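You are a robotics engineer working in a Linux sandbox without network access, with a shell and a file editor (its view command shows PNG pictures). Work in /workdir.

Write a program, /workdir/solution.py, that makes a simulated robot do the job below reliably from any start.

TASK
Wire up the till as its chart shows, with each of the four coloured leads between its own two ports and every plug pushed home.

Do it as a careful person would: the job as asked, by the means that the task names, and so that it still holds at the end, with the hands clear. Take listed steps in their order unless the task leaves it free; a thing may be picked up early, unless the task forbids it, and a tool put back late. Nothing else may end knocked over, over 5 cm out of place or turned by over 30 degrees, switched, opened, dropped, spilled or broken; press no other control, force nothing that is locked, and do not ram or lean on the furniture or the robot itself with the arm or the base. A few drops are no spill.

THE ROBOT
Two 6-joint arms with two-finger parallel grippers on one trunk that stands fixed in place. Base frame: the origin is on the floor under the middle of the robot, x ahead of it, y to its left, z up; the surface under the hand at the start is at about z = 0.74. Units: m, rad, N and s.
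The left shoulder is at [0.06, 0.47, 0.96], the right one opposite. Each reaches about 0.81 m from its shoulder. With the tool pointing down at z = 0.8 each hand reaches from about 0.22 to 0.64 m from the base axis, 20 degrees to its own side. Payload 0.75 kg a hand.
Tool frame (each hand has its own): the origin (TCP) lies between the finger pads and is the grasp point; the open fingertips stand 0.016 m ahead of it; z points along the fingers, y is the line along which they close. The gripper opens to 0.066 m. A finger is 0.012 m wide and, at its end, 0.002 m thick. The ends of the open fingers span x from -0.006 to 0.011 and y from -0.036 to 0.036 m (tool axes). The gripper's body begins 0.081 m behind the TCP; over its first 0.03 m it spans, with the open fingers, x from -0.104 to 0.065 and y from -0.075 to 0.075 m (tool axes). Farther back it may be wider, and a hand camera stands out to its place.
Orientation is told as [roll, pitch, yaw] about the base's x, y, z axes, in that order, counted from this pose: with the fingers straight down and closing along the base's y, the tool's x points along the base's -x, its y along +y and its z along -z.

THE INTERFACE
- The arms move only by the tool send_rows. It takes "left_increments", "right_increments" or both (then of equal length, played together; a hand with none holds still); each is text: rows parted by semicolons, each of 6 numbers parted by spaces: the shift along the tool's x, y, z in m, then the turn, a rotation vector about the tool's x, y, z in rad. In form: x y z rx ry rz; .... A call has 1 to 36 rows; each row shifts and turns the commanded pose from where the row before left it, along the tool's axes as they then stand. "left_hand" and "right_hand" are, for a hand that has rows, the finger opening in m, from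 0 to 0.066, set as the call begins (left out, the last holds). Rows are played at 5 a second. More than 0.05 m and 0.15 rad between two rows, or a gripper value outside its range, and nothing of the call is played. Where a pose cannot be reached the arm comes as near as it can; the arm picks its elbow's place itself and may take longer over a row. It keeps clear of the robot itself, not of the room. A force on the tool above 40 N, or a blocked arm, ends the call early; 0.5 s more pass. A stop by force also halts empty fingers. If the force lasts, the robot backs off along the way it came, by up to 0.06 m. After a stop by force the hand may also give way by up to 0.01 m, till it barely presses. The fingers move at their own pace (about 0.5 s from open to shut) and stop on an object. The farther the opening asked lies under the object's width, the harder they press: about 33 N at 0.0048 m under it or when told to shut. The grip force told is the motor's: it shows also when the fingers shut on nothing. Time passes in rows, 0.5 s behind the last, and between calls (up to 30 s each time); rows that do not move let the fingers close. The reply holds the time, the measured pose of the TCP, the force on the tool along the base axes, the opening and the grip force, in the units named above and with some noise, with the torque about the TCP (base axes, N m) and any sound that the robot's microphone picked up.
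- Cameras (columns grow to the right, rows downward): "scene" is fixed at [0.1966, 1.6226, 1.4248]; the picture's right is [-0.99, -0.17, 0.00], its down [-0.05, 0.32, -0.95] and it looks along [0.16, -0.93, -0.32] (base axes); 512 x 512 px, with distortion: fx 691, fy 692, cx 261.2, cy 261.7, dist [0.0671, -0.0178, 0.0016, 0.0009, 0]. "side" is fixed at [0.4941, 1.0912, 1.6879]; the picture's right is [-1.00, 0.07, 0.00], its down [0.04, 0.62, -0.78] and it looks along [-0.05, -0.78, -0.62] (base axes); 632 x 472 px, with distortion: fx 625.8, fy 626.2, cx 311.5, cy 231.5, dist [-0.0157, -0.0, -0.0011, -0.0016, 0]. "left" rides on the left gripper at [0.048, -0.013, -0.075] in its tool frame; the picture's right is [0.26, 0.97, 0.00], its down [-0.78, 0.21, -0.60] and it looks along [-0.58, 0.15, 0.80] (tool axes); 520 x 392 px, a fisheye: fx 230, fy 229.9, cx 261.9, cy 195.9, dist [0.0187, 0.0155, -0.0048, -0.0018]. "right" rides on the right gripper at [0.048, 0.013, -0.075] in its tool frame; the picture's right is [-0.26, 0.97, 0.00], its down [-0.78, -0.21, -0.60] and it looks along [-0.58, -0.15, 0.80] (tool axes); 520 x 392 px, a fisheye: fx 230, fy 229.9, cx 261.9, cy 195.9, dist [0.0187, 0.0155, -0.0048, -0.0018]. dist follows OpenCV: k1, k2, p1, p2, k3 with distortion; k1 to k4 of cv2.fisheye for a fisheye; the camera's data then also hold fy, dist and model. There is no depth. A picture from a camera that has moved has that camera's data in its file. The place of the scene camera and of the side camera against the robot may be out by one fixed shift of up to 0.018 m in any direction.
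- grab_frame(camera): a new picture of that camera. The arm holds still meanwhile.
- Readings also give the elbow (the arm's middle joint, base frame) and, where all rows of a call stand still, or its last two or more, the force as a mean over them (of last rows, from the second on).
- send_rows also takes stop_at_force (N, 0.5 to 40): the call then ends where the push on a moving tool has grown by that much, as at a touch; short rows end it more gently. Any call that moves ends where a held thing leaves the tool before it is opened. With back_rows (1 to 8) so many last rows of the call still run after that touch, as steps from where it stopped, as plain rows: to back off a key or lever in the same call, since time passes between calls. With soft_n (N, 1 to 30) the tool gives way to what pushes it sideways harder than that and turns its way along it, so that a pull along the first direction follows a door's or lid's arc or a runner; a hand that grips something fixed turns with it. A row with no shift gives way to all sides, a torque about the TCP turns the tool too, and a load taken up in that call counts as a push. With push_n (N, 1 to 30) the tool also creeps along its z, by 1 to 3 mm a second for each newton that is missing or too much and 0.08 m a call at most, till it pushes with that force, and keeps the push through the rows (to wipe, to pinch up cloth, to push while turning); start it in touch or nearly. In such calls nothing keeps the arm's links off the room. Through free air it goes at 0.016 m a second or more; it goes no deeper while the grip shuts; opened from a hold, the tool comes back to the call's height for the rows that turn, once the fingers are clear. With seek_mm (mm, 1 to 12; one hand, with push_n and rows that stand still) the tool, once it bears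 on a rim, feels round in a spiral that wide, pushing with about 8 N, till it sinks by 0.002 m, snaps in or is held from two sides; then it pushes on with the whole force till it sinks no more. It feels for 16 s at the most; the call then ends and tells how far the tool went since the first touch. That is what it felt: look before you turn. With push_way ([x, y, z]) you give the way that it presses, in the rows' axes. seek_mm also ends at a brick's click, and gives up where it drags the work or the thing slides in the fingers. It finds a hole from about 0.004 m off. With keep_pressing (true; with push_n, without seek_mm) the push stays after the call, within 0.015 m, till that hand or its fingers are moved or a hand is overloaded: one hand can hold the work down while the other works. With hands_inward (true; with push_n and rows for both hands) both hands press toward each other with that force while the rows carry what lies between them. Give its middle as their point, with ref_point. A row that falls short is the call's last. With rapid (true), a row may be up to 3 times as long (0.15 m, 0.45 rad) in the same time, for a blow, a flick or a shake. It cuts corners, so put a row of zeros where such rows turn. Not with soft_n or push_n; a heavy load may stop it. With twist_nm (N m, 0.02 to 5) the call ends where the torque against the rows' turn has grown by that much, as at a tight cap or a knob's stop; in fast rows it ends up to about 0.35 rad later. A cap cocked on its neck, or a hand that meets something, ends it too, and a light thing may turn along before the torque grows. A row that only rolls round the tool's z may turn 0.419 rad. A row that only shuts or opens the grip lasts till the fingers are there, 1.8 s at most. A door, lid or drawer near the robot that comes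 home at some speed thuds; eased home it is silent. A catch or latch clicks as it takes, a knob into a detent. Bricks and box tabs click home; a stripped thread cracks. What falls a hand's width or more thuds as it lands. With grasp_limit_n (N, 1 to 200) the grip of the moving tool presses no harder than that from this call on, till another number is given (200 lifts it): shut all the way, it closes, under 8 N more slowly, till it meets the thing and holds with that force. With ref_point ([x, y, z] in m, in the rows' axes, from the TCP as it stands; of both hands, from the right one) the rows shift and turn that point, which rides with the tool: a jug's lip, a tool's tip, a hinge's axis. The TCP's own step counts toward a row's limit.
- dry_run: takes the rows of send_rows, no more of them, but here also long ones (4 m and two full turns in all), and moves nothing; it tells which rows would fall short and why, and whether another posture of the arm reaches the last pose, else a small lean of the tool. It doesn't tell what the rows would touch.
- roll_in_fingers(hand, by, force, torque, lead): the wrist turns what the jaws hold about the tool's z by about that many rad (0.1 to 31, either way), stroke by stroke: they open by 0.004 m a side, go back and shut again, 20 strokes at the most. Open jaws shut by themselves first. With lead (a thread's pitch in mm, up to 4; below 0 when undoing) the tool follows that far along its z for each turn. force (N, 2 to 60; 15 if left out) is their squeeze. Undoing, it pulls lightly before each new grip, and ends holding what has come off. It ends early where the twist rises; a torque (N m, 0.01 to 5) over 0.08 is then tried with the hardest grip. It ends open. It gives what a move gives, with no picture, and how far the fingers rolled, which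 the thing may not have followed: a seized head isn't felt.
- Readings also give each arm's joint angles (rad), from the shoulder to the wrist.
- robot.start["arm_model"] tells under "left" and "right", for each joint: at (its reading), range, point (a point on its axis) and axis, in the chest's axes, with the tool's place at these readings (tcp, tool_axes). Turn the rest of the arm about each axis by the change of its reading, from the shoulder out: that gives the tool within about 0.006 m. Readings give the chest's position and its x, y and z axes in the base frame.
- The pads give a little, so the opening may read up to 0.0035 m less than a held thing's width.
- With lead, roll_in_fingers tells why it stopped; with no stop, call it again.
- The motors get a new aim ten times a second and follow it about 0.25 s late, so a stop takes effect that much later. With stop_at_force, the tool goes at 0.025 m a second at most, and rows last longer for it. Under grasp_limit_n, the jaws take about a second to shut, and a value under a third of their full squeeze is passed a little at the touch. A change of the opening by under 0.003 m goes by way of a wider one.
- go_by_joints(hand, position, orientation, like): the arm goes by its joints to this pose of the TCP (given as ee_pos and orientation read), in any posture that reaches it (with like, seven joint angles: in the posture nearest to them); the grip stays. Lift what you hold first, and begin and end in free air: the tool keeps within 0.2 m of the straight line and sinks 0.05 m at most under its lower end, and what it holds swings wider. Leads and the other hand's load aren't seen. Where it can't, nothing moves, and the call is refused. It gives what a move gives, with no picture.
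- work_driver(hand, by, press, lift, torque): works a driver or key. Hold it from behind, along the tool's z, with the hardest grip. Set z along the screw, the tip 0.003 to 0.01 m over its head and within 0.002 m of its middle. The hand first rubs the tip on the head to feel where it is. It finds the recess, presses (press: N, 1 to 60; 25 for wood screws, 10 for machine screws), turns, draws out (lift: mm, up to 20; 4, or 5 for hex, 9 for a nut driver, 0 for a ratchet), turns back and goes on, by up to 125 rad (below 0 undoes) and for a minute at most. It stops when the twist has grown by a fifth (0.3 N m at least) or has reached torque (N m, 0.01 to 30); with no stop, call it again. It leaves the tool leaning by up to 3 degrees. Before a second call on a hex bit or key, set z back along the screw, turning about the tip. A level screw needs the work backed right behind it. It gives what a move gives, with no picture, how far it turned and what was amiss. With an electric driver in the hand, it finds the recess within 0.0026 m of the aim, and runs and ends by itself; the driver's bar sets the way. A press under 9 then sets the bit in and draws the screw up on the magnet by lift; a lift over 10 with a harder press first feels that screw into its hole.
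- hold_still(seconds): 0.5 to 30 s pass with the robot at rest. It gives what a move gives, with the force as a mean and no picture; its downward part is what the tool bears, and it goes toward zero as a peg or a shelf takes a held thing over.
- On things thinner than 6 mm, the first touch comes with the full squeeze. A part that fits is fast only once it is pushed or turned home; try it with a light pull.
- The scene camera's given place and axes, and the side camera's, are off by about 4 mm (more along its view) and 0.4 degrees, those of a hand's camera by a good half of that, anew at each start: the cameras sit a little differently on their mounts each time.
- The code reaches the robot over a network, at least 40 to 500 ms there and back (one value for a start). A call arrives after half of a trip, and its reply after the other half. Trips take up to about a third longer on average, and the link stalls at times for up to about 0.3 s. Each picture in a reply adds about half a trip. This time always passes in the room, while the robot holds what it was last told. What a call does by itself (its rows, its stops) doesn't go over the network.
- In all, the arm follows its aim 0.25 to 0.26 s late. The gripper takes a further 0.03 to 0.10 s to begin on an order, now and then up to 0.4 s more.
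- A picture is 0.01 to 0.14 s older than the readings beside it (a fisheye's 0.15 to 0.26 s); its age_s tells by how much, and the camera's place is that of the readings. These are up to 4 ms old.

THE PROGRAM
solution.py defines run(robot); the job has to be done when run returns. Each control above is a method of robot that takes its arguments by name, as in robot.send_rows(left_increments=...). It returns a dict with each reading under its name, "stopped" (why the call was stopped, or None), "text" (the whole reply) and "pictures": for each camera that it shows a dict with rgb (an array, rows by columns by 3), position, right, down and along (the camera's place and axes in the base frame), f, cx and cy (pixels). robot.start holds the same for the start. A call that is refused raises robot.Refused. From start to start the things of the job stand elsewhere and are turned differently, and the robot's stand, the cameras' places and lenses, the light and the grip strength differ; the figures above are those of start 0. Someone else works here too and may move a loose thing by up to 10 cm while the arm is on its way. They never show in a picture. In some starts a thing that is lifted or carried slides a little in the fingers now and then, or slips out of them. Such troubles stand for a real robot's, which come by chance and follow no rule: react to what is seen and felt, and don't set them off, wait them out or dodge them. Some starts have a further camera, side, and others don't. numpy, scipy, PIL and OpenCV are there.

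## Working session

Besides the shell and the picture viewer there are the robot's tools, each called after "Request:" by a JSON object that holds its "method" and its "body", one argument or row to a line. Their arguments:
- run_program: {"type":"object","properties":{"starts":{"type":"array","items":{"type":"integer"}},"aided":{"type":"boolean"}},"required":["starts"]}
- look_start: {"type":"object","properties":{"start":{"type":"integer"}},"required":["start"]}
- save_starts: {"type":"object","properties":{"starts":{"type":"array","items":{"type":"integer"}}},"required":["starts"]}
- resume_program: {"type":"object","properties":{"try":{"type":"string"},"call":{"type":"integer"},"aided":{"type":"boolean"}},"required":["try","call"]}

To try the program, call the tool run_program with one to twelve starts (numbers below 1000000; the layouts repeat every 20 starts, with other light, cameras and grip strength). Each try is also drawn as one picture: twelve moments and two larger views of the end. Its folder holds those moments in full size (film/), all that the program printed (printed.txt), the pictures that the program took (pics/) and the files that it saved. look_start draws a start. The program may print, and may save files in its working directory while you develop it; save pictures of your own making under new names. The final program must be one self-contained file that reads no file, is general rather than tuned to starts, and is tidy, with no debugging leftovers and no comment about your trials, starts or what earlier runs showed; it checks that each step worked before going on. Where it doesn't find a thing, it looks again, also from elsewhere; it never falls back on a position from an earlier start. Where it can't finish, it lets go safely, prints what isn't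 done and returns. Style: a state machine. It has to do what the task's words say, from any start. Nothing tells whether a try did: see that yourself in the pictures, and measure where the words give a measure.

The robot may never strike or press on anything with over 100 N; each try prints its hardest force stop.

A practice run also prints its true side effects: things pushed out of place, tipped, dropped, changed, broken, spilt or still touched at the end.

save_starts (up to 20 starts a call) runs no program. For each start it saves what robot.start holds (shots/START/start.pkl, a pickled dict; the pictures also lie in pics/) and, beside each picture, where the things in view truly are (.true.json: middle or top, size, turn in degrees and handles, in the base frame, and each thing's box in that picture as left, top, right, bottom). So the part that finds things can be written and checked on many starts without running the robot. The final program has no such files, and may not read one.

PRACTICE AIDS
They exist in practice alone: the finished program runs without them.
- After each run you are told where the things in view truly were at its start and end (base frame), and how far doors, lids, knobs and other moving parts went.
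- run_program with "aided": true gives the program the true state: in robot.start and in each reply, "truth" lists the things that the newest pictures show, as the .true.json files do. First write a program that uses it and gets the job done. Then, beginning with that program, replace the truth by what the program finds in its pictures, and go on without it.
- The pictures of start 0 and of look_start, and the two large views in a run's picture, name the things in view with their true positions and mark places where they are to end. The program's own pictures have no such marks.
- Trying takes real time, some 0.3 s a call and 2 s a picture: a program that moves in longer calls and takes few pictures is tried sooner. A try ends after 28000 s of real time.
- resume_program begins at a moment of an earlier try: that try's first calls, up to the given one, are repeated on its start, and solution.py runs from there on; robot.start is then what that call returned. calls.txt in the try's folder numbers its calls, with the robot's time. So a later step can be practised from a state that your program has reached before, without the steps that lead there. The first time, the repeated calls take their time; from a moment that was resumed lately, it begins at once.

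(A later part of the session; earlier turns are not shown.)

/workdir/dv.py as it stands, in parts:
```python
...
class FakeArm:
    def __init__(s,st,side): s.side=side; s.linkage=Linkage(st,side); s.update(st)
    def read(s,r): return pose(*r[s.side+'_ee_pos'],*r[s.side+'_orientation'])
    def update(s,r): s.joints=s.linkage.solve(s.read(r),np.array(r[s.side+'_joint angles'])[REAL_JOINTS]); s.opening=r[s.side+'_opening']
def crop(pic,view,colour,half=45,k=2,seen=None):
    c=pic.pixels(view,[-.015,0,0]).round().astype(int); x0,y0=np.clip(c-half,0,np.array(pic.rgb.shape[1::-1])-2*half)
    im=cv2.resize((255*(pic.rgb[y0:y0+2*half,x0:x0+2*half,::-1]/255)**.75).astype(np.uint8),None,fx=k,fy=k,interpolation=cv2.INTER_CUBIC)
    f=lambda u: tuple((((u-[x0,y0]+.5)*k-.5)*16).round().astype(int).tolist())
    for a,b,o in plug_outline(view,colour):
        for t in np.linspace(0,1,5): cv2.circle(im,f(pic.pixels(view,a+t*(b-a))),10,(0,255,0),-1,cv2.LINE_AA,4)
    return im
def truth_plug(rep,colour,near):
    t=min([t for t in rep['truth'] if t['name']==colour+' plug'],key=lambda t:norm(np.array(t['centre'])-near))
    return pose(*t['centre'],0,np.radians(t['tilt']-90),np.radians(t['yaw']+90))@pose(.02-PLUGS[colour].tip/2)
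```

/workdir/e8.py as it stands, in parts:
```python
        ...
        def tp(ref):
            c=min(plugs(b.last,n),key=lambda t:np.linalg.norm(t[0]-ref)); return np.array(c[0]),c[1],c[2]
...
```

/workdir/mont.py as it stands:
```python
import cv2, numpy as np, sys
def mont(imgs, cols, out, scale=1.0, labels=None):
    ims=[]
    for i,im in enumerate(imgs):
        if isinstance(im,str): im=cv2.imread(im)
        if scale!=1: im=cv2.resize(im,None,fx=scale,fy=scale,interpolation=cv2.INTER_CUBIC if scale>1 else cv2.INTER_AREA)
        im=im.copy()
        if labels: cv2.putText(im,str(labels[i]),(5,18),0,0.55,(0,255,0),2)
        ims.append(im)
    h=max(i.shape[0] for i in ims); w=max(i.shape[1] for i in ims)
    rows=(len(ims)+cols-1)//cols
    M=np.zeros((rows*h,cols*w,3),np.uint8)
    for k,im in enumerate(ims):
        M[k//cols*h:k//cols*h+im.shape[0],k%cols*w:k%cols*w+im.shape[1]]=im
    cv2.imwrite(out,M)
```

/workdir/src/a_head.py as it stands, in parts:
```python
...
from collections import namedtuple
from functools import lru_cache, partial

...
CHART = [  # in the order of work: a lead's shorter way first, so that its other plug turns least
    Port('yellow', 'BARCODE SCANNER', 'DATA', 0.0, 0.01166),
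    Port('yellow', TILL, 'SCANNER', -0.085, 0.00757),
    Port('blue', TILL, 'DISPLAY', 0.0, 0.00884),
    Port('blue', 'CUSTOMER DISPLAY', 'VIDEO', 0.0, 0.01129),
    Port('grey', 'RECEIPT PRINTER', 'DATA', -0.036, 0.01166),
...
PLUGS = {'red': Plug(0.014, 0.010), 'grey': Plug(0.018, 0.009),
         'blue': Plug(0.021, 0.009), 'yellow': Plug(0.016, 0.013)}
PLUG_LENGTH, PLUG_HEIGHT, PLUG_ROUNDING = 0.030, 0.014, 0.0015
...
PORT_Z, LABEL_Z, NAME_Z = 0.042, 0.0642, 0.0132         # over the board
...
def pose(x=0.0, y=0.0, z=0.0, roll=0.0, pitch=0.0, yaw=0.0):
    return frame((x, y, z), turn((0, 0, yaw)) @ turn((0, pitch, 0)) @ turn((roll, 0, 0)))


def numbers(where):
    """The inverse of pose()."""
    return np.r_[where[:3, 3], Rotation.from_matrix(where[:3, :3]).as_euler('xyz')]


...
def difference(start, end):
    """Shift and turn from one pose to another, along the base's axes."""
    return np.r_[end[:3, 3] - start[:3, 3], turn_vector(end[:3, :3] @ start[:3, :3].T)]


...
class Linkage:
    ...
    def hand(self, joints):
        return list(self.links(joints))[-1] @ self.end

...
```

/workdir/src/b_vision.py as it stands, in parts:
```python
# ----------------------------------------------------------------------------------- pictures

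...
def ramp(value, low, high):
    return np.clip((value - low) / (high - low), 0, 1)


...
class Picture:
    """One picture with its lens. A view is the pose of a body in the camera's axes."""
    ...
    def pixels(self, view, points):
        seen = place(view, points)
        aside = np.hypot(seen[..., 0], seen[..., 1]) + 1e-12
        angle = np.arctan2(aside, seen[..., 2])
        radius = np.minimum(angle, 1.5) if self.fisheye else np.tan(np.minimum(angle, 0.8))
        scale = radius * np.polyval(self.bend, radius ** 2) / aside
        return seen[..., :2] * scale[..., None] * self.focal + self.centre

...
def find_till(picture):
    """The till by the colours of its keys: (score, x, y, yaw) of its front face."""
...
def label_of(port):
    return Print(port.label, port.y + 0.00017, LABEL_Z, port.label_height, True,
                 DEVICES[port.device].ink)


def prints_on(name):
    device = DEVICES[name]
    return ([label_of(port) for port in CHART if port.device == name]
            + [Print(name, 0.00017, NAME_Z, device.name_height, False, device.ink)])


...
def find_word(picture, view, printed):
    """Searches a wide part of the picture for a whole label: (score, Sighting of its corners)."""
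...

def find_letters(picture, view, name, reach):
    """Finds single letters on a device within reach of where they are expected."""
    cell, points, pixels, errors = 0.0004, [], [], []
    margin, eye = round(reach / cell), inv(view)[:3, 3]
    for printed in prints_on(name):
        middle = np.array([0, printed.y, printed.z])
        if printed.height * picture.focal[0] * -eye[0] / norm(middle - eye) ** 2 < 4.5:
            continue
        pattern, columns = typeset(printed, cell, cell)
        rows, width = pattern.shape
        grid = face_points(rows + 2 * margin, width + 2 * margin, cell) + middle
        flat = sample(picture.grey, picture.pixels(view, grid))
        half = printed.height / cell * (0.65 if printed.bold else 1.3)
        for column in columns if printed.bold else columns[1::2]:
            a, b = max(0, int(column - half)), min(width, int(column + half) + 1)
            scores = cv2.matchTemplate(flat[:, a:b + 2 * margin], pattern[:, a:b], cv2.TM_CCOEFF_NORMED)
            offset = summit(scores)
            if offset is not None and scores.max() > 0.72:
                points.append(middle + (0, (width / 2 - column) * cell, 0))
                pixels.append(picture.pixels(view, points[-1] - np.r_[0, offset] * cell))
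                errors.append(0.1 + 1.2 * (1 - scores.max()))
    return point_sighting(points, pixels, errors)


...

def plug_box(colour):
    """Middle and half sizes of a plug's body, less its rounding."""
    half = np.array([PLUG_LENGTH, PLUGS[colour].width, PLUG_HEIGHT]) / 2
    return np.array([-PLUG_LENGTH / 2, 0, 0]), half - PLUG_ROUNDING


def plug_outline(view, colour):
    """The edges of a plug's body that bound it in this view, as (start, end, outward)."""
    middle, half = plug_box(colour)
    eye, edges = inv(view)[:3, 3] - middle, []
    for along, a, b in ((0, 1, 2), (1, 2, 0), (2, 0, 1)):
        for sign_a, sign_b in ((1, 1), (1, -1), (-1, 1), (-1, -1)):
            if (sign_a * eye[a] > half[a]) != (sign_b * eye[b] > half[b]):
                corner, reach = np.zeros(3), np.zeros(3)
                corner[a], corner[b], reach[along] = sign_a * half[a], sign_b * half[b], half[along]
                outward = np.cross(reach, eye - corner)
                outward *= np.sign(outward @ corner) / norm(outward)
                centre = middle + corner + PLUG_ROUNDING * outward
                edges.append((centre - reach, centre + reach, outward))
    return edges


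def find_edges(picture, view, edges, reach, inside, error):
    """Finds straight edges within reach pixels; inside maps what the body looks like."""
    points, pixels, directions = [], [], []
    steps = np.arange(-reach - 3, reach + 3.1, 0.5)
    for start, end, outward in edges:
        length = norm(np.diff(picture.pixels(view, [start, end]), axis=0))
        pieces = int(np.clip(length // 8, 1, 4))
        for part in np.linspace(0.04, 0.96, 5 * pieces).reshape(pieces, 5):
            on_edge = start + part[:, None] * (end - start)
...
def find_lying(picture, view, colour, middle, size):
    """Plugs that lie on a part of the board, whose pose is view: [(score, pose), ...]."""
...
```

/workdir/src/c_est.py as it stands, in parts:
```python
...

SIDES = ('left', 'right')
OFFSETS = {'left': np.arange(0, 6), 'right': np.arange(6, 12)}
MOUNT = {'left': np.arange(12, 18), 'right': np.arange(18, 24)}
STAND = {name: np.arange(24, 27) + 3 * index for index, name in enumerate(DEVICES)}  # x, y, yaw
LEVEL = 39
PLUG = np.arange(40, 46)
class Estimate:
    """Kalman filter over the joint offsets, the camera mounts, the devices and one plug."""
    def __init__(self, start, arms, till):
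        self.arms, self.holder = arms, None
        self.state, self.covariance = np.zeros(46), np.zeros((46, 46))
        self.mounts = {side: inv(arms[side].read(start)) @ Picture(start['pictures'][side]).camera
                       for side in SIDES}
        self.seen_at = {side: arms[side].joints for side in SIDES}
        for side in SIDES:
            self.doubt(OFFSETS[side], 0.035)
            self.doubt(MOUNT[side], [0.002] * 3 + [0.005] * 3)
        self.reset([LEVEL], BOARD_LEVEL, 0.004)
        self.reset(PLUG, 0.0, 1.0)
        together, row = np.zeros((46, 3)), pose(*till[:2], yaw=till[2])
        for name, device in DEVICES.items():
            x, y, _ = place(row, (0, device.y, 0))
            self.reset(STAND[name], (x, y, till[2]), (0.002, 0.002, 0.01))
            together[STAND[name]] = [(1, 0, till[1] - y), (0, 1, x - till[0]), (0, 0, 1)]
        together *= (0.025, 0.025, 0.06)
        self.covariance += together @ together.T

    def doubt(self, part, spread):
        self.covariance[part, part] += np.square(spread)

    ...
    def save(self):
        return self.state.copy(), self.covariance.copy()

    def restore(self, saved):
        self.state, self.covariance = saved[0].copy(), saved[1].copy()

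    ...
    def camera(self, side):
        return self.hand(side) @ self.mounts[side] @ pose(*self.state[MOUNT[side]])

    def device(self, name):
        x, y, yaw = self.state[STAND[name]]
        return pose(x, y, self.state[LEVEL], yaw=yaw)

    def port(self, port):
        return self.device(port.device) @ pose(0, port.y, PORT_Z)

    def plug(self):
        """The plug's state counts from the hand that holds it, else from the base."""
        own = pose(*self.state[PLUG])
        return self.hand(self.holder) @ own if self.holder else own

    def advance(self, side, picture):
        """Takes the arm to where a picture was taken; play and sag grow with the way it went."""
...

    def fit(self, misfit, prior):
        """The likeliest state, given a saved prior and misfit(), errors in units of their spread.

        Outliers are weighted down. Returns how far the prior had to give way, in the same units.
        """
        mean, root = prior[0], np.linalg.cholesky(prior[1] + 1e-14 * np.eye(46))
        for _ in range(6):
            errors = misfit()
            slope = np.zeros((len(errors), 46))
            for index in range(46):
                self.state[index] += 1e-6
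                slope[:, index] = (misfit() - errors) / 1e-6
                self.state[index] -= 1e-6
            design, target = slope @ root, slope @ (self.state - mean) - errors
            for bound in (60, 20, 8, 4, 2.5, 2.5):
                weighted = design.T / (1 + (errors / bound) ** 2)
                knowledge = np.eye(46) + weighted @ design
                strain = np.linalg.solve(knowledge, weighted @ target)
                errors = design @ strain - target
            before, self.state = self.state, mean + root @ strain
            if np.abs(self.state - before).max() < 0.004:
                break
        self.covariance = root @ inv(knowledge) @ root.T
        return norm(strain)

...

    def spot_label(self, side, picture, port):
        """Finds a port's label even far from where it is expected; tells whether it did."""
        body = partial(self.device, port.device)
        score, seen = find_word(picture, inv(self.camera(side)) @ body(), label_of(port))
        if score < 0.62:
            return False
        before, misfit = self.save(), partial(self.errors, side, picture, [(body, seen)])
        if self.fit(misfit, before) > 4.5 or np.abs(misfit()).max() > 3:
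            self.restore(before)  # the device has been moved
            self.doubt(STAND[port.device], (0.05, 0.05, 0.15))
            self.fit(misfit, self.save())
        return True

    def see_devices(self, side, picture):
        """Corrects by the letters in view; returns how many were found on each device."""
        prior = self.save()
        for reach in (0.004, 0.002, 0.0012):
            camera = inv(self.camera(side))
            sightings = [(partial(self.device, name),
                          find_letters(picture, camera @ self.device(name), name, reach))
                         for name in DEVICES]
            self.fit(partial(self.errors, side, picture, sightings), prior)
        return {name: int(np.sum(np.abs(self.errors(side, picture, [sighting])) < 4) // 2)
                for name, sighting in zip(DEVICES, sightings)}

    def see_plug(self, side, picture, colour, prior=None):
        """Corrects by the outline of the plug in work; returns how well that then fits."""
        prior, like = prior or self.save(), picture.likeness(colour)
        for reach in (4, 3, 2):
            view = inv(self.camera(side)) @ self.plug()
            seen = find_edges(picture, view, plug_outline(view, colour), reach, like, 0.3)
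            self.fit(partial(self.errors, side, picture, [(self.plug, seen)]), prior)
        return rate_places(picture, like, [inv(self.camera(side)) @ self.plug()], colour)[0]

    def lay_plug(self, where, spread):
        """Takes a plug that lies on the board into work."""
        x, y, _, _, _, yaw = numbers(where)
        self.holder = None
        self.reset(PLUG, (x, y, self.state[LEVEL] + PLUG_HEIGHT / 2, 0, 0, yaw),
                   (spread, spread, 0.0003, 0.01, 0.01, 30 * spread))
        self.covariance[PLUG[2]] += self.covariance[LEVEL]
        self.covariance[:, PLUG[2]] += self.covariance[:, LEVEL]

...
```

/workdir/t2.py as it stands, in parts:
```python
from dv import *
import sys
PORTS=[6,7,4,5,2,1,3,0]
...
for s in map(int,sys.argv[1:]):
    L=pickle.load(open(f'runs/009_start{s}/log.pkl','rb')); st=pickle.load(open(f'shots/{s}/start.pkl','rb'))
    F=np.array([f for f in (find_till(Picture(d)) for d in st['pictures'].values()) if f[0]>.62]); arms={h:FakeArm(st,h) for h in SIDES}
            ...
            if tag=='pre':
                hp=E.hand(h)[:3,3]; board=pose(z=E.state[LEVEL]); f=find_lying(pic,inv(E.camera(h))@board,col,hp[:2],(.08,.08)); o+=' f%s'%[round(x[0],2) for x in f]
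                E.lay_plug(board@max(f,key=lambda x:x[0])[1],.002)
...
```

View /workdir/v/a.png

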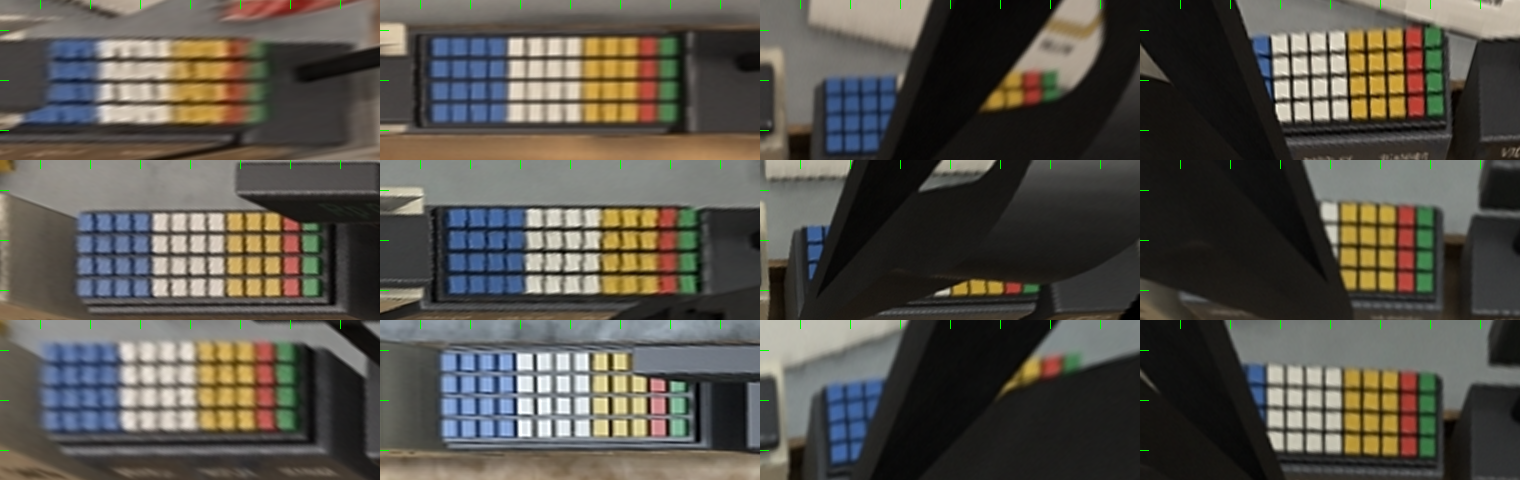

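```bash
cd /workdir && python - <<'EOF'
s=open('src/c_est.py').read()
a=s.index("    def spot_label"); b=s.index("    def see_devices")
s=s[:a]+'''    def spot_label(self, side, picture, port):
        """Finds a port's label even far from where it is expected; tells whether it did."""
        body, label = partial(self.device, port.device), label_of(port)
        score, word = find_word(picture, inv(self.camera(side)) @ body(), label)
        before = self.save()
        for moved in (0, 1) if score > 0.6 else ():
            self.doubt(STAND[port.device], moved * np.array([0.05, 0.05, 0.1]))
            prior, seen = self.save(), word
            for reach in (0.003, 0.002, 0):
                misfit = partial(self.errors, side, picture, [(body, seen)])
                strain = self.fit(misfit, prior)
                if reach:
                    seen = find_letters(picture, inv(self.camera(side)) @ body(), [label], reach)
            letters = np.sum(np.abs(misfit()).reshape(-1, 2).max(1) < 3)
            if DEBUG: print('   spot',port.label,'%.2f strain %.1f letters %d'%(score,strain,letters), np.abs(misfit()).round(1))
            if strain < 4.5 and letters >= 0.8 * len(label.text.replace(' ', '')):
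                return True
            self.restore(before)
        return False

'''+s[b:]
s=s.replace("find_letters(picture, camera @ self.device(name), name, reach))","find_letters(picture, camera @ self.device(name), prints_on(name), reach))")
s=s.replace("SIDES = ('left', 'right')","DEBUG = 0\nSIDES = ('left', 'right')")
open('src/c_est.py','w').write(s)
s=open('src/b_vision.py').read()
s=s.replace("def find_letters(picture, view, name, reach):","def find_letters(picture, view, prints, reach):").replace("for printed in prints_on(name):","for printed in prints:")
open('src/b_vision.py','w').write(s)
s=open('t2.py').read()
s=s.replace("import sys","import sys,dv; dv.DEBUG=1").replace("[round(x[0],2) for x in f]","[round(float(x[0]),2) for x in f]")
open('t2.py','w').write(s)
EOF
python t2.py 3 2>&1 | cut -c1-200
```

```text
   spot VIDEO 0.93 strain 1.8 letters 5 [0.4 0.1 0.2 0.1 0.6 0.3 0.1 0.2 0.2 0. ]
   spot SCANNER 0.71 strain 0.0 letters 0 []
   spot SCANNER 0.71 strain 0.0 letters 0 []
3 r far  spot 1 spot 0 n [0, 0, 5, 12, 0] jump [-1.3  2.2  0.3] 1.4s
   spot VIDEO 0.95 strain 0.6 letters 5 [0.4 0.4 0.1 0.2 0.7 0.1 0.1 0.2 0.3 0.2]
   spot SCANNER 0.74 strain 0.0 letters 0 []
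   spot SCANNER 0.74 strain 0.0 letters 0 []
3 r pre  spot 1 spot 0 n [0, 0, 7, 10, 0] jump [-0.2 -0.2  0. ] f[0.84, 0.61] yellow sc 0.86 err [ 0.  -0.5 -0.2] [ 0.2  0.2 -0.9] 1.7s
3 r shut  n [0, 0, 11, 8, 0] jump [ 0.3  0.2 -0.2] yellow sc 0.46 err [ 4.6  3.4 -1. ] [ 0.2 -0.5 -1.3] 0.7s
3 r lift  n [0, 0, 12, 4, 0] jump [-0.3  0.1  0.1] yellow sc 0.42 err [ 3.8  4.3 -1.2] [-0.1  1.4 -0.6] 0.5s
3 r near  n [0, 0, 17, 0, 0] jump [ 0.   0.  -0.5] yellow sc 0.42 err [ 2.1  3.7 -2.7] [-1.   2.9 -0.2] 0.4s
   spot SCANNER 0.67 strain 0.3 letters 2 [0.1 0.1 0.1 0.1]
   spot SCANNER 0.67 strain 0.1 letters 2 [0.  0.1 0.  0. ]
   spot VIDEO 0.78 strain 0.7 letters 4 [0.7 0.6 0.1 0.4 0.6 0.2 0.2 0. ]
3 r far  spot 0 spot 1 n [0, 0, 10, 4, 0] jump [-0.7  0.2 -0.1] 1.2s
   spot SCANNER 0.69 strain 0.0 letters 0 []
   spot SCANNER 0.69 strain 0.0 letters 0 []
3 r pre  spot 0 spot 0 n [0, 0, 10, 1, 0] jump [-0.  -0.1 -0.5] f[0.72, 0.44] blue sc 0.85 err [ 1.1 -0.1 -0.7] [-0.4  0.2 -0.5] 1.6s
3 r shut  n [0, 0, 13, 1, 0] jump [0.2 0.  0. ] blue sc 0.43 err [ 2.6  3.9 -0.5] [-0.3  0.3 -1.8] 0.6s
3 r lift  n [0, 0, 13, 5, 0] jump [-0.1  0.4  0. ] blue sc 0.42 err [2.3 3.8 0.4] [-0.7 -2.  -0.9] 0.6s
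3 r near  n [0, 0, 7, 7, 0] jump [0.3 0.1 0.2] blue sc 0.36 err [1.3 4.4 2. ] [-0.5 -4.9 -0.8] 0.5s
   spot PRINTER 0.62 strain 0.0 letters 0 []
   spot PRINTER 0.62 strain 0.0 letters 0 []
   spot DATA 0.94 strain 1.0 letters 4 [0.2 0.1 0.3 0.2 0.  0.3 0.1 0.2]
3 l far  spot 0 spot 1 n [0, 5, 3, 0, 0] jump [0.9 0.1 0.4] 1.3s
   spot PRINTER 0.60 strain 0.0 letters 0 []
   spot PRINTER 0.60 strain 0.0 letters 0 []
3 l pre  spot 0 spot 0 n [0, 2, 4, 0, 0] jump [ 1.  -0.9 -0.7] f[0.66, 0.52] grey sc 0.75 err [ 2.   0.2 -0.3] [-0.1  0.  -0.7] 1.8s
3 l shut  n [0, 2, 9, 0, 0] jump [0.3 0.5 0.2] grey sc 0.61 err [ 4.1  0.9 -0.5] [ 2.  -0.2  0.6] 0.7s
3 l lift  n [0, 1, 11, 0, 0] jump [ 0.3 -0.1 -0.3] grey sc 0.57 err [ 4.6  1.5 -1.2] [3.1 1.2 0.8] 0.6s
3 l near  n [0, 3, 16, 0, 0] jump [-0.6 -1.2  0.9] grey sc 0.62 err [ 2.4  0.3 -0.2] [2.6 0.7 1.3] 0.6s
   spot 24 V OUT 0.89 strain 0.6 letters 5 [0.3 0.3 0.2 0.1 0.  0.2 0.1 0.5 0.  0.2]
3 l far  spot 0 spot 1 n [11, 7, 0, 0, 0] jump [-0.7 -0.4  0.1] 0.8s
3 l pre  spot 0 spot 0 n [3, 5, 0, 0, 0] jump [ 0.1 -0.2  0.2] f[0.85] red sc 0.88 err [ 0.5  0.5 -0.2] [ 0.3 -0.   0.2] 0.9s
3 l shut  n [1, 2, 0, 0, 0] jump [ 0.4  0.  -0.2] red sc 0.85 err [ 2.9  2.3 -0.2] [ 1.7 -2.1  1.3] 0.5s
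3 l lift  n [4, 9, 0, 0, 0] jump [ 0.1 -0.4 -0.6] red sc 0.80 err [3.6 1.5 0. ] [ 1.8 -2.6  1.4] 0.5s
3 l near  n [0, 9, 2, 0, 0] jump [-0.3 -0.1  0.1] red sc 0.84 err [4.8 0.5 0.3] [ 2.5 -5.1  0.2] 0.5s
```

View /workdir/v/a.png

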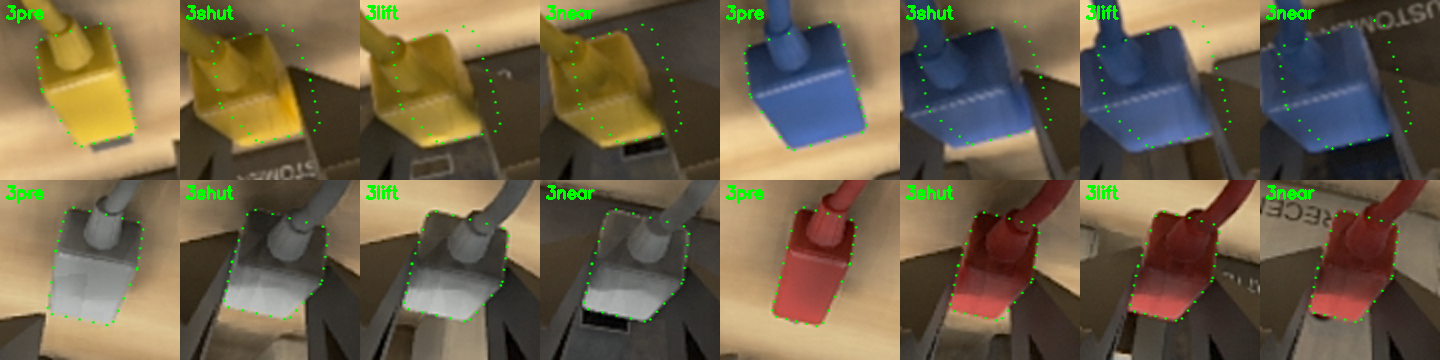

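```bash
cd /workdir && cat > an7.py <<'EOF'
from dv import *
from scipy.optimize import least_squares
from scipy.sparse import lil_matrix
V=[]
for s in range(20):
    st=pickle.load(open(f'shots/{s}/start.pkl','rb'))
    for h in SIDES:
        pic=Picture(st['pictures'][h]); hand=pose(*st[h+'_ee_pos'],*st[h+'_orientation'])
        if s in(2,3,4,5):
            L=pickle.load(open(f'runs/009_start{s}/log.pkl','rb'))
            for k,kw,rep,cmd in L:
                if k=='pic' and kw['cam']==h and kw['tag'][0] in('far','back'): pic.rgb=np.maximum(pic.rgb,rep['pictures'][h]['rgb'])
        V.append((pic,inv(hand)@pic.camera,ramp(cv2.GaussianBlur(pic.grey,(0,0),.8),110,50).astype(np.float32),s))
# hand axes: outer edge point, near corner, far corner, far edge point
g=np.array([-13.9,11.9,8, -9.1,-0.1,-17.3, 0.9,-0.3,-16.8, 9.7,1.8,10])/1000
def edges(g):
    E=[]
    for sg in(1,-1):
        P=(g.reshape(4,3)+[0,.033,0])*[1,sg,1]
        for k,o in enumerate([(-1,sg*.5,-.3),(0,-sg,-1),(1,-sg,0)]): E.append((P[k],P[k+1],np.array(o)/norm(o)))
    return E
X=np.zeros((40,6))
for it,reach in enumerate((12,10,6,4,3,3)):
    M=[]
    for (pic,m,dark,s),x in zip(V,X):
        view=inv(m@pose(*x)); R=[]
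        for ei,e in enumerate(edges(g)):
            S=find_edges(pic,view,[e],reach,dark,.4)
            for p,u,d in zip(*S): R.append(np.r_[ei,(p-e[0])@(e[1]-e[0])/norm(e[1]-e[0])**2,u,d])
        M.append(np.array(R))
    def f(v):
        E=np.array([e[:2] for e in edges(v[:12])]); o=[]
        for (pic,m,dark,s),x,R in zip(V,v[12:].reshape(-1,6),M):
            e=E[R[:,0].astype(int)]; o+=[((pic.pixels(inv(m@pose(*x)),e[:,0]+R[:,1:2]*(e[:,1]-e[:,0]))-R[:,2:4])*R[:,4:6]).sum(1),x[:3]/.002,x[3:]/.004]
        return np.concatenate(o+[(v[[2,11,10,7,4,5,8,0]]-[.008,.010,0,0,0.0003,-.016,-.016,-.0135])/[1e-4,1e-4,1e-3,5e-4,5e-4,5e-4,5e-4,2e-3]])
    n=sum(len(R)+6 for R in M)+8; S=lil_matrix((n,252)); S[:,:12]=1; r0=0
    for i,R in enumerate(M): S[r0:r0+len(R)+6,12+6*i:18+6*i]=1; r0+=len(R)+6
    r=least_squares(f,np.r_[g,X.ravel()],jac_sparsity=S,loss='soft_l1',x_scale='jac',max_nfev=25); g=r.x[:12]; X=r.x[12:].reshape(-1,6)
    print(it,n,'%.2f'%np.median(np.abs(r.fun)),g*1000,X.mean(0)*1000,X.std(0)*1000,np.abs(X).max(0)*1000)
ims=[]
for (pic,m,dark,s),x in list(zip(V,X))[4:12]:
    print(s,x*1000); im=cv2.resize((255*(pic.rgb[115:215,140:390,::-1]/255.)**.6).astype(np.uint8),None,fx=1.5,fy=1.5)
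    for a,b,o in edges(g):
        for t in np.linspace(0,1,6): cv2.circle(im,tuple(((pic.pixels(inv(m@pose(*x)),a+t*(b-a))-[140,115]+.17)*1.5).round().astype(int).tolist()),1,(0,0,255),-1)
    ims.append(im)
mont(ims,4,'v/a.png')
EOF
python an7.py
```

```text
0 1042 0.24 [-14.   11.9   8.   -9.5  -0.3 -16.3   0.5  -0.5 -15.8   9.5   1.9  10. ] [ 0.   0.2 -0.   0.1  0.1 -0.4] [1.1 1.3 2.4 1.2 0.9 4.1] [ 3.2  3.2  5.   5.2  2.  15.4]
1 1043 0.20 [-14.1  11.5   8.   -9.6  -0.3 -16.3   0.4  -0.6 -15.8   9.3   1.8  10. ] [0.  0.1 0.  0.1 0.1 0. ] [1.1 1.4 2.4 0.8 0.8 3.6] [3.1 3.9 5.2 1.8 2.1 8.4]
2 1041 0.19 [-14.1  11.4   8.   -9.6  -0.3 -16.4   0.3  -0.6 -15.8   9.3   1.8  10. ] [0.  0.1 0.  0.1 0.2 0. ] [1.1 1.4 2.4 0.7 0.8 3.6] [3.1 3.9 5.  1.6 2.  8.6]
3 1037 0.18 [-14.2  11.3   8.   -9.6  -0.3 -16.4   0.3  -0.6 -15.8   9.3   1.8  10. ] [0.  0.1 0.  0.1 0.2 0.1] [1.1 1.3 2.4 0.7 0.8 3.7] [3.1 3.9 4.9 1.7 2.  8.5]
4 1035 0.18 [-14.2  11.4   8.   -9.6  -0.3 -16.4   0.3  -0.6 -15.8   9.3   1.8  10. ] [0.  0.1 0.  0.1 0.2 0.2] [1.1 1.3 2.4 0.7 0.8 3.6] [3.1 3.9 4.8 1.6 2.1 8.5]
5 1035 0.17 [-14.1  11.4   8.   -9.6  -0.3 -16.4   0.3  -0.6 -15.8   9.3   1.8  10. ] [0.  0.1 0.  0.1 0.2 0.2] [1.1 1.3 2.4 0.7 0.8 3.6] [3.1 3.9 4.9 1.5 2.  8.4]
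2 [ 0.5  0.1 -4.5 -0.6  0.6 -2.8]
2 [ 1.8  1.6 -0.7 -0.6  0.7  1. ]
3 [ 0.5  0.8 -0.3  0.7  0.9 -4.6]
3 [ 3.1 -1.3 -4.5  1.5  0.6  0.8]
4 [ 0.3 -1.4  3.2  0.1  1.7 -2.9]
4 [-0.9  1.2  2.2  0.3 -0.5  2.4]
5 [-0.3 -1.6 -0.3  0.1  0.1  0.7]
5 [-2.5  0.4  4.7  0.7 -2.   4.1]
```

View /workdir/v/a.png

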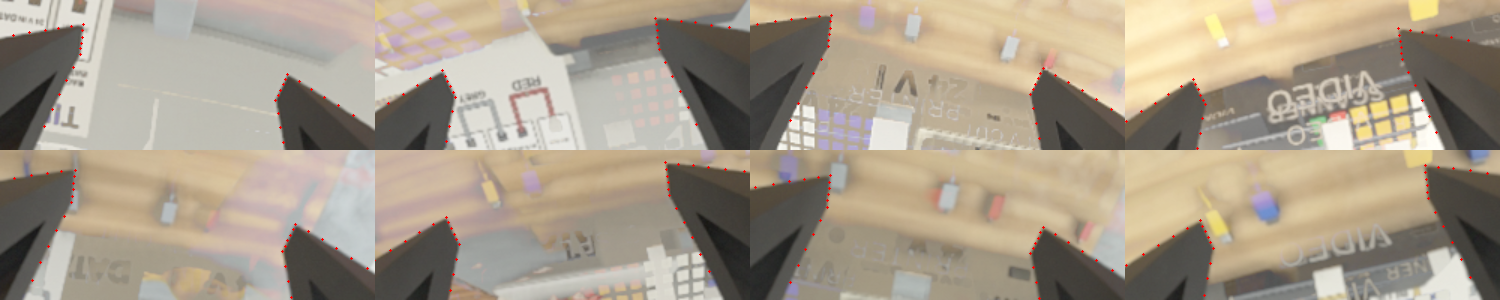

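```bash
cd /workdir && python - <<'EOF'
s=open('src/c_est.py').read()
a=s.index("    def lay_plug")
s=s[:a]+'''    def see_fingers(self, side, picture, other):
        """Finds how the camera sits on the hand, from two pictures of the open fingers."""
        picture, body = copy(picture), partial(self.hand, side)
        picture.rgb = np.maximum(picture.rgb, other.rgb)  # only the fingers are dark in both
        prior, dark = self.save(), ramp(cv2.GaussianBlur(picture.rgb.mean(-1), (0, 0), 0.8), 120, 60)
        for reach in (12, 8, 4, 3):
            seen = find_edges(picture, inv(self.camera(side)) @ body(), finger_outline(), reach, dark, 0.6)
            self.fit(partial(self.errors, side, picture, [(body, seen)]), prior)

    def recast_plug(self, new_state, holder):
        """Replaces the plug's state by a function of the state, keeping what they share."""
        change = np.eye(46)
        change[PLUG] = self.slope(new_state)
        self.state[PLUG], self.holder = new_state(), holder
        self.covariance = change @ self.covariance @ change.T

    def lay_plug(self, where):
        """Takes a plug that lies on the board into work."""
        x, y, _, _, _, yaw = numbers(where)
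        self.recast_plug(lambda: np.array([x, y, self.state[LEVEL] + PLUG_HEIGHT / 2, 0, 0, yaw]), None)
        self.doubt(PLUG, (0.003, 0.003, 0.0002, 0.01, 0.007, 0.1))

    def take_plug(self, side):
        """The fingers have shut: their pads centre the plug and square it."""
        def in_hand():
            own = inv(self.hand(side)) @ self.plug() @ pose(-PLUG_LENGTH / 2)
            x, _, z, _, pitch, _ = numbers(own)
            return numbers(pose(x, 0, z, pitch=pitch) @ pose(PLUG_LENGTH / 2))
        self.recast_plug(in_hand, side)
        self.doubt(PLUG, (0.0005, 0.0003, 0.0005, 0.01, 0.015, 0.008))

'''
s=s.replace('''            errors = misfit()
            slope = np.zeros((len(errors), 46))
            for index in range(46):
                self.state[index] += 1e-6
                slope[:, index] = (misfit() - errors) / 1e-6
                self.state[index] -= 1e-6
''','''            errors, slope = misfit(), self.slope(misfit)
''')
s=s.replace('''    def fit(self''','''    def slope(self, function):
        """The derivative of a function of the state."""
        value, columns = function(), []
        for index in range(46):
            self.state[index] += 1e-6
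            columns.append((function() - value) / 1e-6)
            self.state[index] -= 1e-6
        return np.transpose(columns)

    def fit(self''')
s=s.replace("seen = find_edges(picture, view, plug_outline(view, colour), reach, like, 0.3)","seen = find_edges(picture, view, plug_outline(view, colour, self.holder), reach, like, 0.3)")
s=s.replace("self.doubt(MOUNT[side], [0.002] * 3 + [0.005] * 3)","self.doubt(MOUNT[side], [0.0025] * 3 + [0.005] * 3)")
open('src/c_est.py','w').write(s)
s=open('src/b_vision.py').read()
s=s.replace("def plug_outline(view, colour):","def plug_outline(view, colour, held=False):")
s=s.replace("            if (sign_a * eye[a] > half[a]) != (sign_b * eye[b] > half[b]):\n","            if held and along == 0 and (VARIANT == 0 or sign_a * eye[1] > 0):\n                continue  # a finger covers it\n            if (sign_a * eye[a] > half[a]) != (sign_b * eye[b] > half[b]):\n")
s=s.replace("def find_edges(",'''def finger_outline():
    """The edges that bound the open fingers' ends as their camera sees them, in the hand's axes."""
    corners = np.array([(-0.0141, 0.0444, 0.008), (-0.0096, 0.0327, -0.0164),
                        (0.0003, 0.0324, -0.0158), (0.0093, 0.0348, 0.010)])
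    outwards = np.array([(-0.9, 0.4, -0.3), (0, -0.7, -0.7), (0.7, -0.7, 0)])
    return [(corners[k] * mirror, corners[k + 1] * mirror, outwards[k] * mirror)
            for mirror in ((1, 1, 1), (1, -1, 1)) for k in range(3)]


def find_edges(''')
s=s.replace("def plug_box(","VARIANT = 1\ndef plug_box(")
open('src/b_vision.py','w').write(s)
s=open('src/a_head.py').read()
s=s.replace("from functools","from copy import copy\nfrom functools")
open('src/a_head.py','w').write(s)
EOF
cat > t2.py <<'EOF'
from dv import *
import sys,dv,os
dv.VARIANT=int(os.environ.get('V',1))
PORTS=[6,7,4,5,2,1,3,0]
ims=[];lab=[];ER=[]
for s in map(int,sys.argv[1:]):
    L=pickle.load(open(f'runs/009_start{s}/log.pkl','rb')); st=pickle.load(open(f'shots/{s}/start.pkl','rb'))
    F=np.array([f for f in (find_till(Picture(d)) for d in st['pictures'].values()) if f[0]>.62]); arms={h:FakeArm(st,h) for h in SIDES}
    E=Estimate(st,arms,np.median(F,0)[1:]); T={}; cal=set()
    for k,kw,rep,cmd in L:
        for t in rep.get('truth',[]): T[t['name'].upper()]=t
        if k!='pic':
            for a in arms.values(): a.update(rep)
            continue
        h=kw['cam']; tag=kw['tag'][0]; pic=Picture(rep['pictures'][h]); t0=time.time(); E.advance(h,pic); o=''
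        if h not in cal: cal.add(h); E.see_fingers(h,pic,Picture(st['pictures'][h])); print('mount',E.state[MOUNT[h]]*1000)
        if tag in('far','pre') and not E.holder:
            before=E.hand(h)
            for port in sorted(CHART,key=lambda p:abs(E.port(p)[1,3]-before[1,3]))[:2]: o+=' spot %d'%E.spot_label(h,pic,port)
        before=E.hand(h); n=E.see_devices(h,pic); o+=' n %s jump %s'%(list(n.values()),difference(before,E.hand(h))[:3]*1000)
        if tag!='far':
            col=kw['tag'][1]; port=CHART[PORTS[kw['tag'][2]]]
            if tag=='pre':
                hp=E.hand(h)[:3,3]; board=pose(z=E.state[LEVEL]); f=find_lying(pic,inv(E.camera(h))@board,col,hp[:2],(.08,.08)); o+=' f%s'%[round(float(x[0]),2) for x in f]
                E.lay_plug(board@max(f,key=lambda x:x[0])[1])
            if tag=='shut': E.take_plug(h)
            if tag in('open','back'): E.holder=None; continue
            if E.holder: E.doubt(PLUG,(.0002,0,.0002,0,.01,0))
            sc=E.see_plug(h,pic,col); tp=truth_plug(rep,col,E.plug()[:3,3]); tip=pose(PLUGS[col].tip)
            t=T[port.device]; dev=pose(*t['centre'][:2],.749,yaw=np.radians(t['yaw']+90))@pose(-.055,port.y,PORT_Z)
            d=numbers(inv(E.port(port))@E.plug()@tip)-numbers(inv(dev)@tp@tip); o+=' %s sc %.2f err %s %s'%(col,sc,d[:3]*1000,np.degrees(d[3:]))
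            if tag in('front','near'): ER.append(np.r_[d[:3]*1000,np.degrees(d[3:])])
            if tag in('shut','near'): ims.append(crop(pic,inv(E.camera(h))@E.plug(),col)); lab.append(f'{s}{tag}')
        if tag in('down','shut','near') and dv.VARIANT: print(s,h[0],tag,o)
print('mean',np.mean(ER,0),'sd',np.std(ER,0))
if dv.VARIANT: mont(ims,8,'v/a.png',1,lab)
EOF
(V=0 python t2.py 3 4 5 | tail -1) & python t2.py 3 4 5; wait
```

```text
mean [-1.5 -2.5  1.9  0.6 -6.7 -0.7] sd [ 6.1  8.5  7.   1.4 23.1  1.8]
mount [ 3.1 -1.3 -4.5  1.6  0.9  0.8]
3 r down  n [0, 0, 6, 11, 2] jump [ 0.5  0.4 -0.3] yellow sc 0.78 err [ 0.8 -0.1 -0.2] [-0.   0.3 -0.5]
3 r shut  n [0, 0, 11, 8, 0] jump [ 0.2  0.3 -0.1] yellow sc 0.80 err [ 2.1 -0.6 -0.6] [-0.  1. -1.]
3 r near  n [0, 0, 17, 0, 0] jump [ 0.1 -0.  -0.5] yellow sc 0.80 err [ 1.2 -0.9 -2.5] [-0.2  3.4 -0.2]
3 r down  n [0, 0, 4, 3, 0] jump [0.3 0.1 0.2] blue sc 0.75 err [ 1.5  0.1 -0.6] [-0.5  0.3 -0.4]
3 r shut  n [0, 0, 13, 1, 0] jump [0.2 0.1 0.1] blue sc 0.76 err [ 1.4 -0.2 -0.1] [ 0.1  1.  -1.7]
3 r near  n [0, 0, 7, 7, 0] jump [0.3 0.1 0.2] blue sc 0.66 err [ 1.7 -0.4  2.1] [ 0.9 -5.5 -1. ]
mount [ 0.4  0.8 -0.3  1.   1.1 -4. ]
3 l down  n [0, 6, 0, 0, 0] jump [-0.2 -0.2 -0.3] grey sc 0.70 err [ 1.  -0.8 -0.3] [ 0.1  0.2 -0.6]
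3 l shut  n [0, 2, 8, 0, 0] jump [0.  0.5 0.4] grey sc 0.61 err [1.6 0.5 0.1] [ 2.6 -0.1  0.7]
3 l near  n [0, 3, 16, 0, 0] jump [-0.5 -1.   1. ] grey sc 0.63 err [ 2.5  0.2 -0.3] [3.2 0.8 1. ]
3 l down  n [5, 1, 0, 0, 0] jump [-0.3 -0.2  0.2] red sc 0.90 err [-0.5  0.3 -0. ] [ 0.3 -0.1  0.3]
3 l shut  n [1, 2, 0, 0, 0] jump [ 0.4  0.  -0.2] red sc 0.82 err [-0.8  1.2  0.4] [ 1.9 -0.4  1.4]
3 l near  n [0, 9, 2, 0, 0] jump [-0.2 -0.   0.1] red sc 0.79 err [ 2.  -0.2  0.7] [ 2.4 -3.2  0.6]
mount [-0.8  1.2  2.3  0.6 -0.6  2.3]
4 r down  n [0, 0, 0, 0, 0] jump [0. 0. 0.] yellow sc 0.75 err [ -3.2 -27.4   0. ] [ 0.1 -0.1 -1.7]
4 r shut  n [0, 0, 0, 0, 0] jump [0. 0. 0.] yellow sc 0.71 err [ -3.2 -28.1  -0.1] [-1.1  0.3 -3.5]
4 r near  n [0, 0, 0, 1, 0] jump [-0.  -0.2 -0.2] yellow sc 0.80 err [ -4.9 -27.9  -0.4] [-2.1  0.3 -2.6]
4 r down  n [0, 0, 13, 0, 0] jump [-0.2  0.7 -1.1] blue sc 0.81 err [ 1.7 -0.3 -0.3] [-0.6  0.4 -0. ]
4 r shut  n [0, 4, 7, 0, 0] jump [ 0.3  0.  -0.1] blue sc 0.83 err [ 1.9  0.5 -0.1] [-0.2  0.8  1.1]
4 r near  n [0, 0, 6, 5, 0] jump [-0.2  0.1 -0.4] blue sc 0.80 err [ 2.4  0.1 -1.1] [-0.9  0.9  0.1]
mount [ 0.3 -1.2  3.   0.7  1.5 -1.7]
4 l down  n [3, 9, 0, 0, 0] jump [-0.2  0.5 -0.5] grey sc 0.63 err [-46.3   1.6   0. ] [ -0.1  -0.1 179.7]
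4 l shut  n [3, 5, 6, 0, 0] jump [-0.4 -0.5 -0. ] grey sc 0.18 err [-18.6   0.3  23.3] [ -0.3 -79.6  -1.3]
4 l near  n [0, 6, 5, 0, 0] jump [ 0.5 -0.1 -0.4] grey sc 0.31 err [-19.4  -0.4  24.4] [  4.9 -80.6  -6.9]
4 l down  n [3, 0, 0, 0, 0] jump [-0.2 -0.   0.3] red sc 0.72 err [ 1.5  0.6 -0.2] [-0.   0.2  0.2]
4 l shut  n [0, 5, 0, 0, 0] jump [0.1 0.4 0.2] red sc 0.71 err [ 2.5  0.3 -0.6] [-0.2  1.6 -1.6]
4 l near  n [5, 4, 0, 0, 0] jump [ 0.1 -0.3 -0. ] red sc 0.68 err [ 1.7 -0.1 -0.4] [ 0.3  1.  -1.2]
mount [-2.6  0.4  4.7  0.9 -1.9  3.7]
5 r down  n [0, 0, 0, 11, 1] jump [-0.1  0.1  0.3] yellow sc 0.78 err [ 1.6  0.1 -0.1] [-0.1 -0.  -1.2]
5 r shut  n [0, 0, 5, 7, 0] jump [0.1 0.  0.2] yellow sc 0.76 err [ 2.3  1.5 -0.2] [-0.4  0.9 -0.4]
5 r near  n [0, 0, 13, 0, 0] jump [-0.3 -0.2 -0.3] yellow sc 0.85 err [ 0.8 -0.5  0.5] [ 0.3 -0.8 -0.3]
5 r down  n [0, 0, 2, 0, 0] jump [-0.2  0.4  0.1] blue sc 0.76 err [ 1.5 -0.8 -0.6] [-0.6  0.1 -0.6]
5 r shut  n [0, 0, 0, 1, 0] jump [ 0.3  0.2 -0.1] blue sc 0.82 err [ 1.4 -0.6 -0.5] [-0.4  1.  -1.7]
5 r near  n [0, 0, 5, 6, 0] jump [-0.2  0.1  0.1] blue sc 0.75 err [ 0.7 -0.9 -0.7] [ 0.1  0.8 -2. ]
mount [-0.3 -1.6 -0.3  0.6  0.1  0.9]
5 l down  n [0, 0, 1, 0, 0] jump [ 0.4  0.9 -0.2] grey sc 0.66 err [11.3 -2.   0. ] [-0.1 -0.1  0.6]
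5 l shut  n [0, 0, 0, 0, 0] jump [0. 0. 0.] grey sc 0.57 err [11.3 -2.5  0. ] [-0.   0.  -0.3]
5 l near  n [0, 0, 17, 0, 0] jump [ 1.8  0.1 -0.5] grey sc 0.60 err [ 0.1 -0.4  0.6] [-0.1 -0.4 -0.5]
5 l down  n [3, 2, 0, 0, 0] jump [ 0.7 -0.3  0.1] red sc 0.82 err [ 0.6  0.3 -0.3] [0.6 0.2 0.1]
5 l shut  n [2, 1, 0, 0, 0] jump [ 0.4 -0.1 -0.1] red sc 0.79 err [ 1.9  0.2 -0.6] [1.1 0.9 1.1]
5 l near  n [6, 7, 2, 0, 0] jump [ 0.  -0.1 -0. ] red sc 0.77 err [ 2.   0.7 -0.4] [-0.3 -0.1  1.1]
mean [-1.2 -2.5  1.9  0.8 -6.8 -0.9] sd [ 6.1  8.3  7.1  1.7 22.8  2. ]
```

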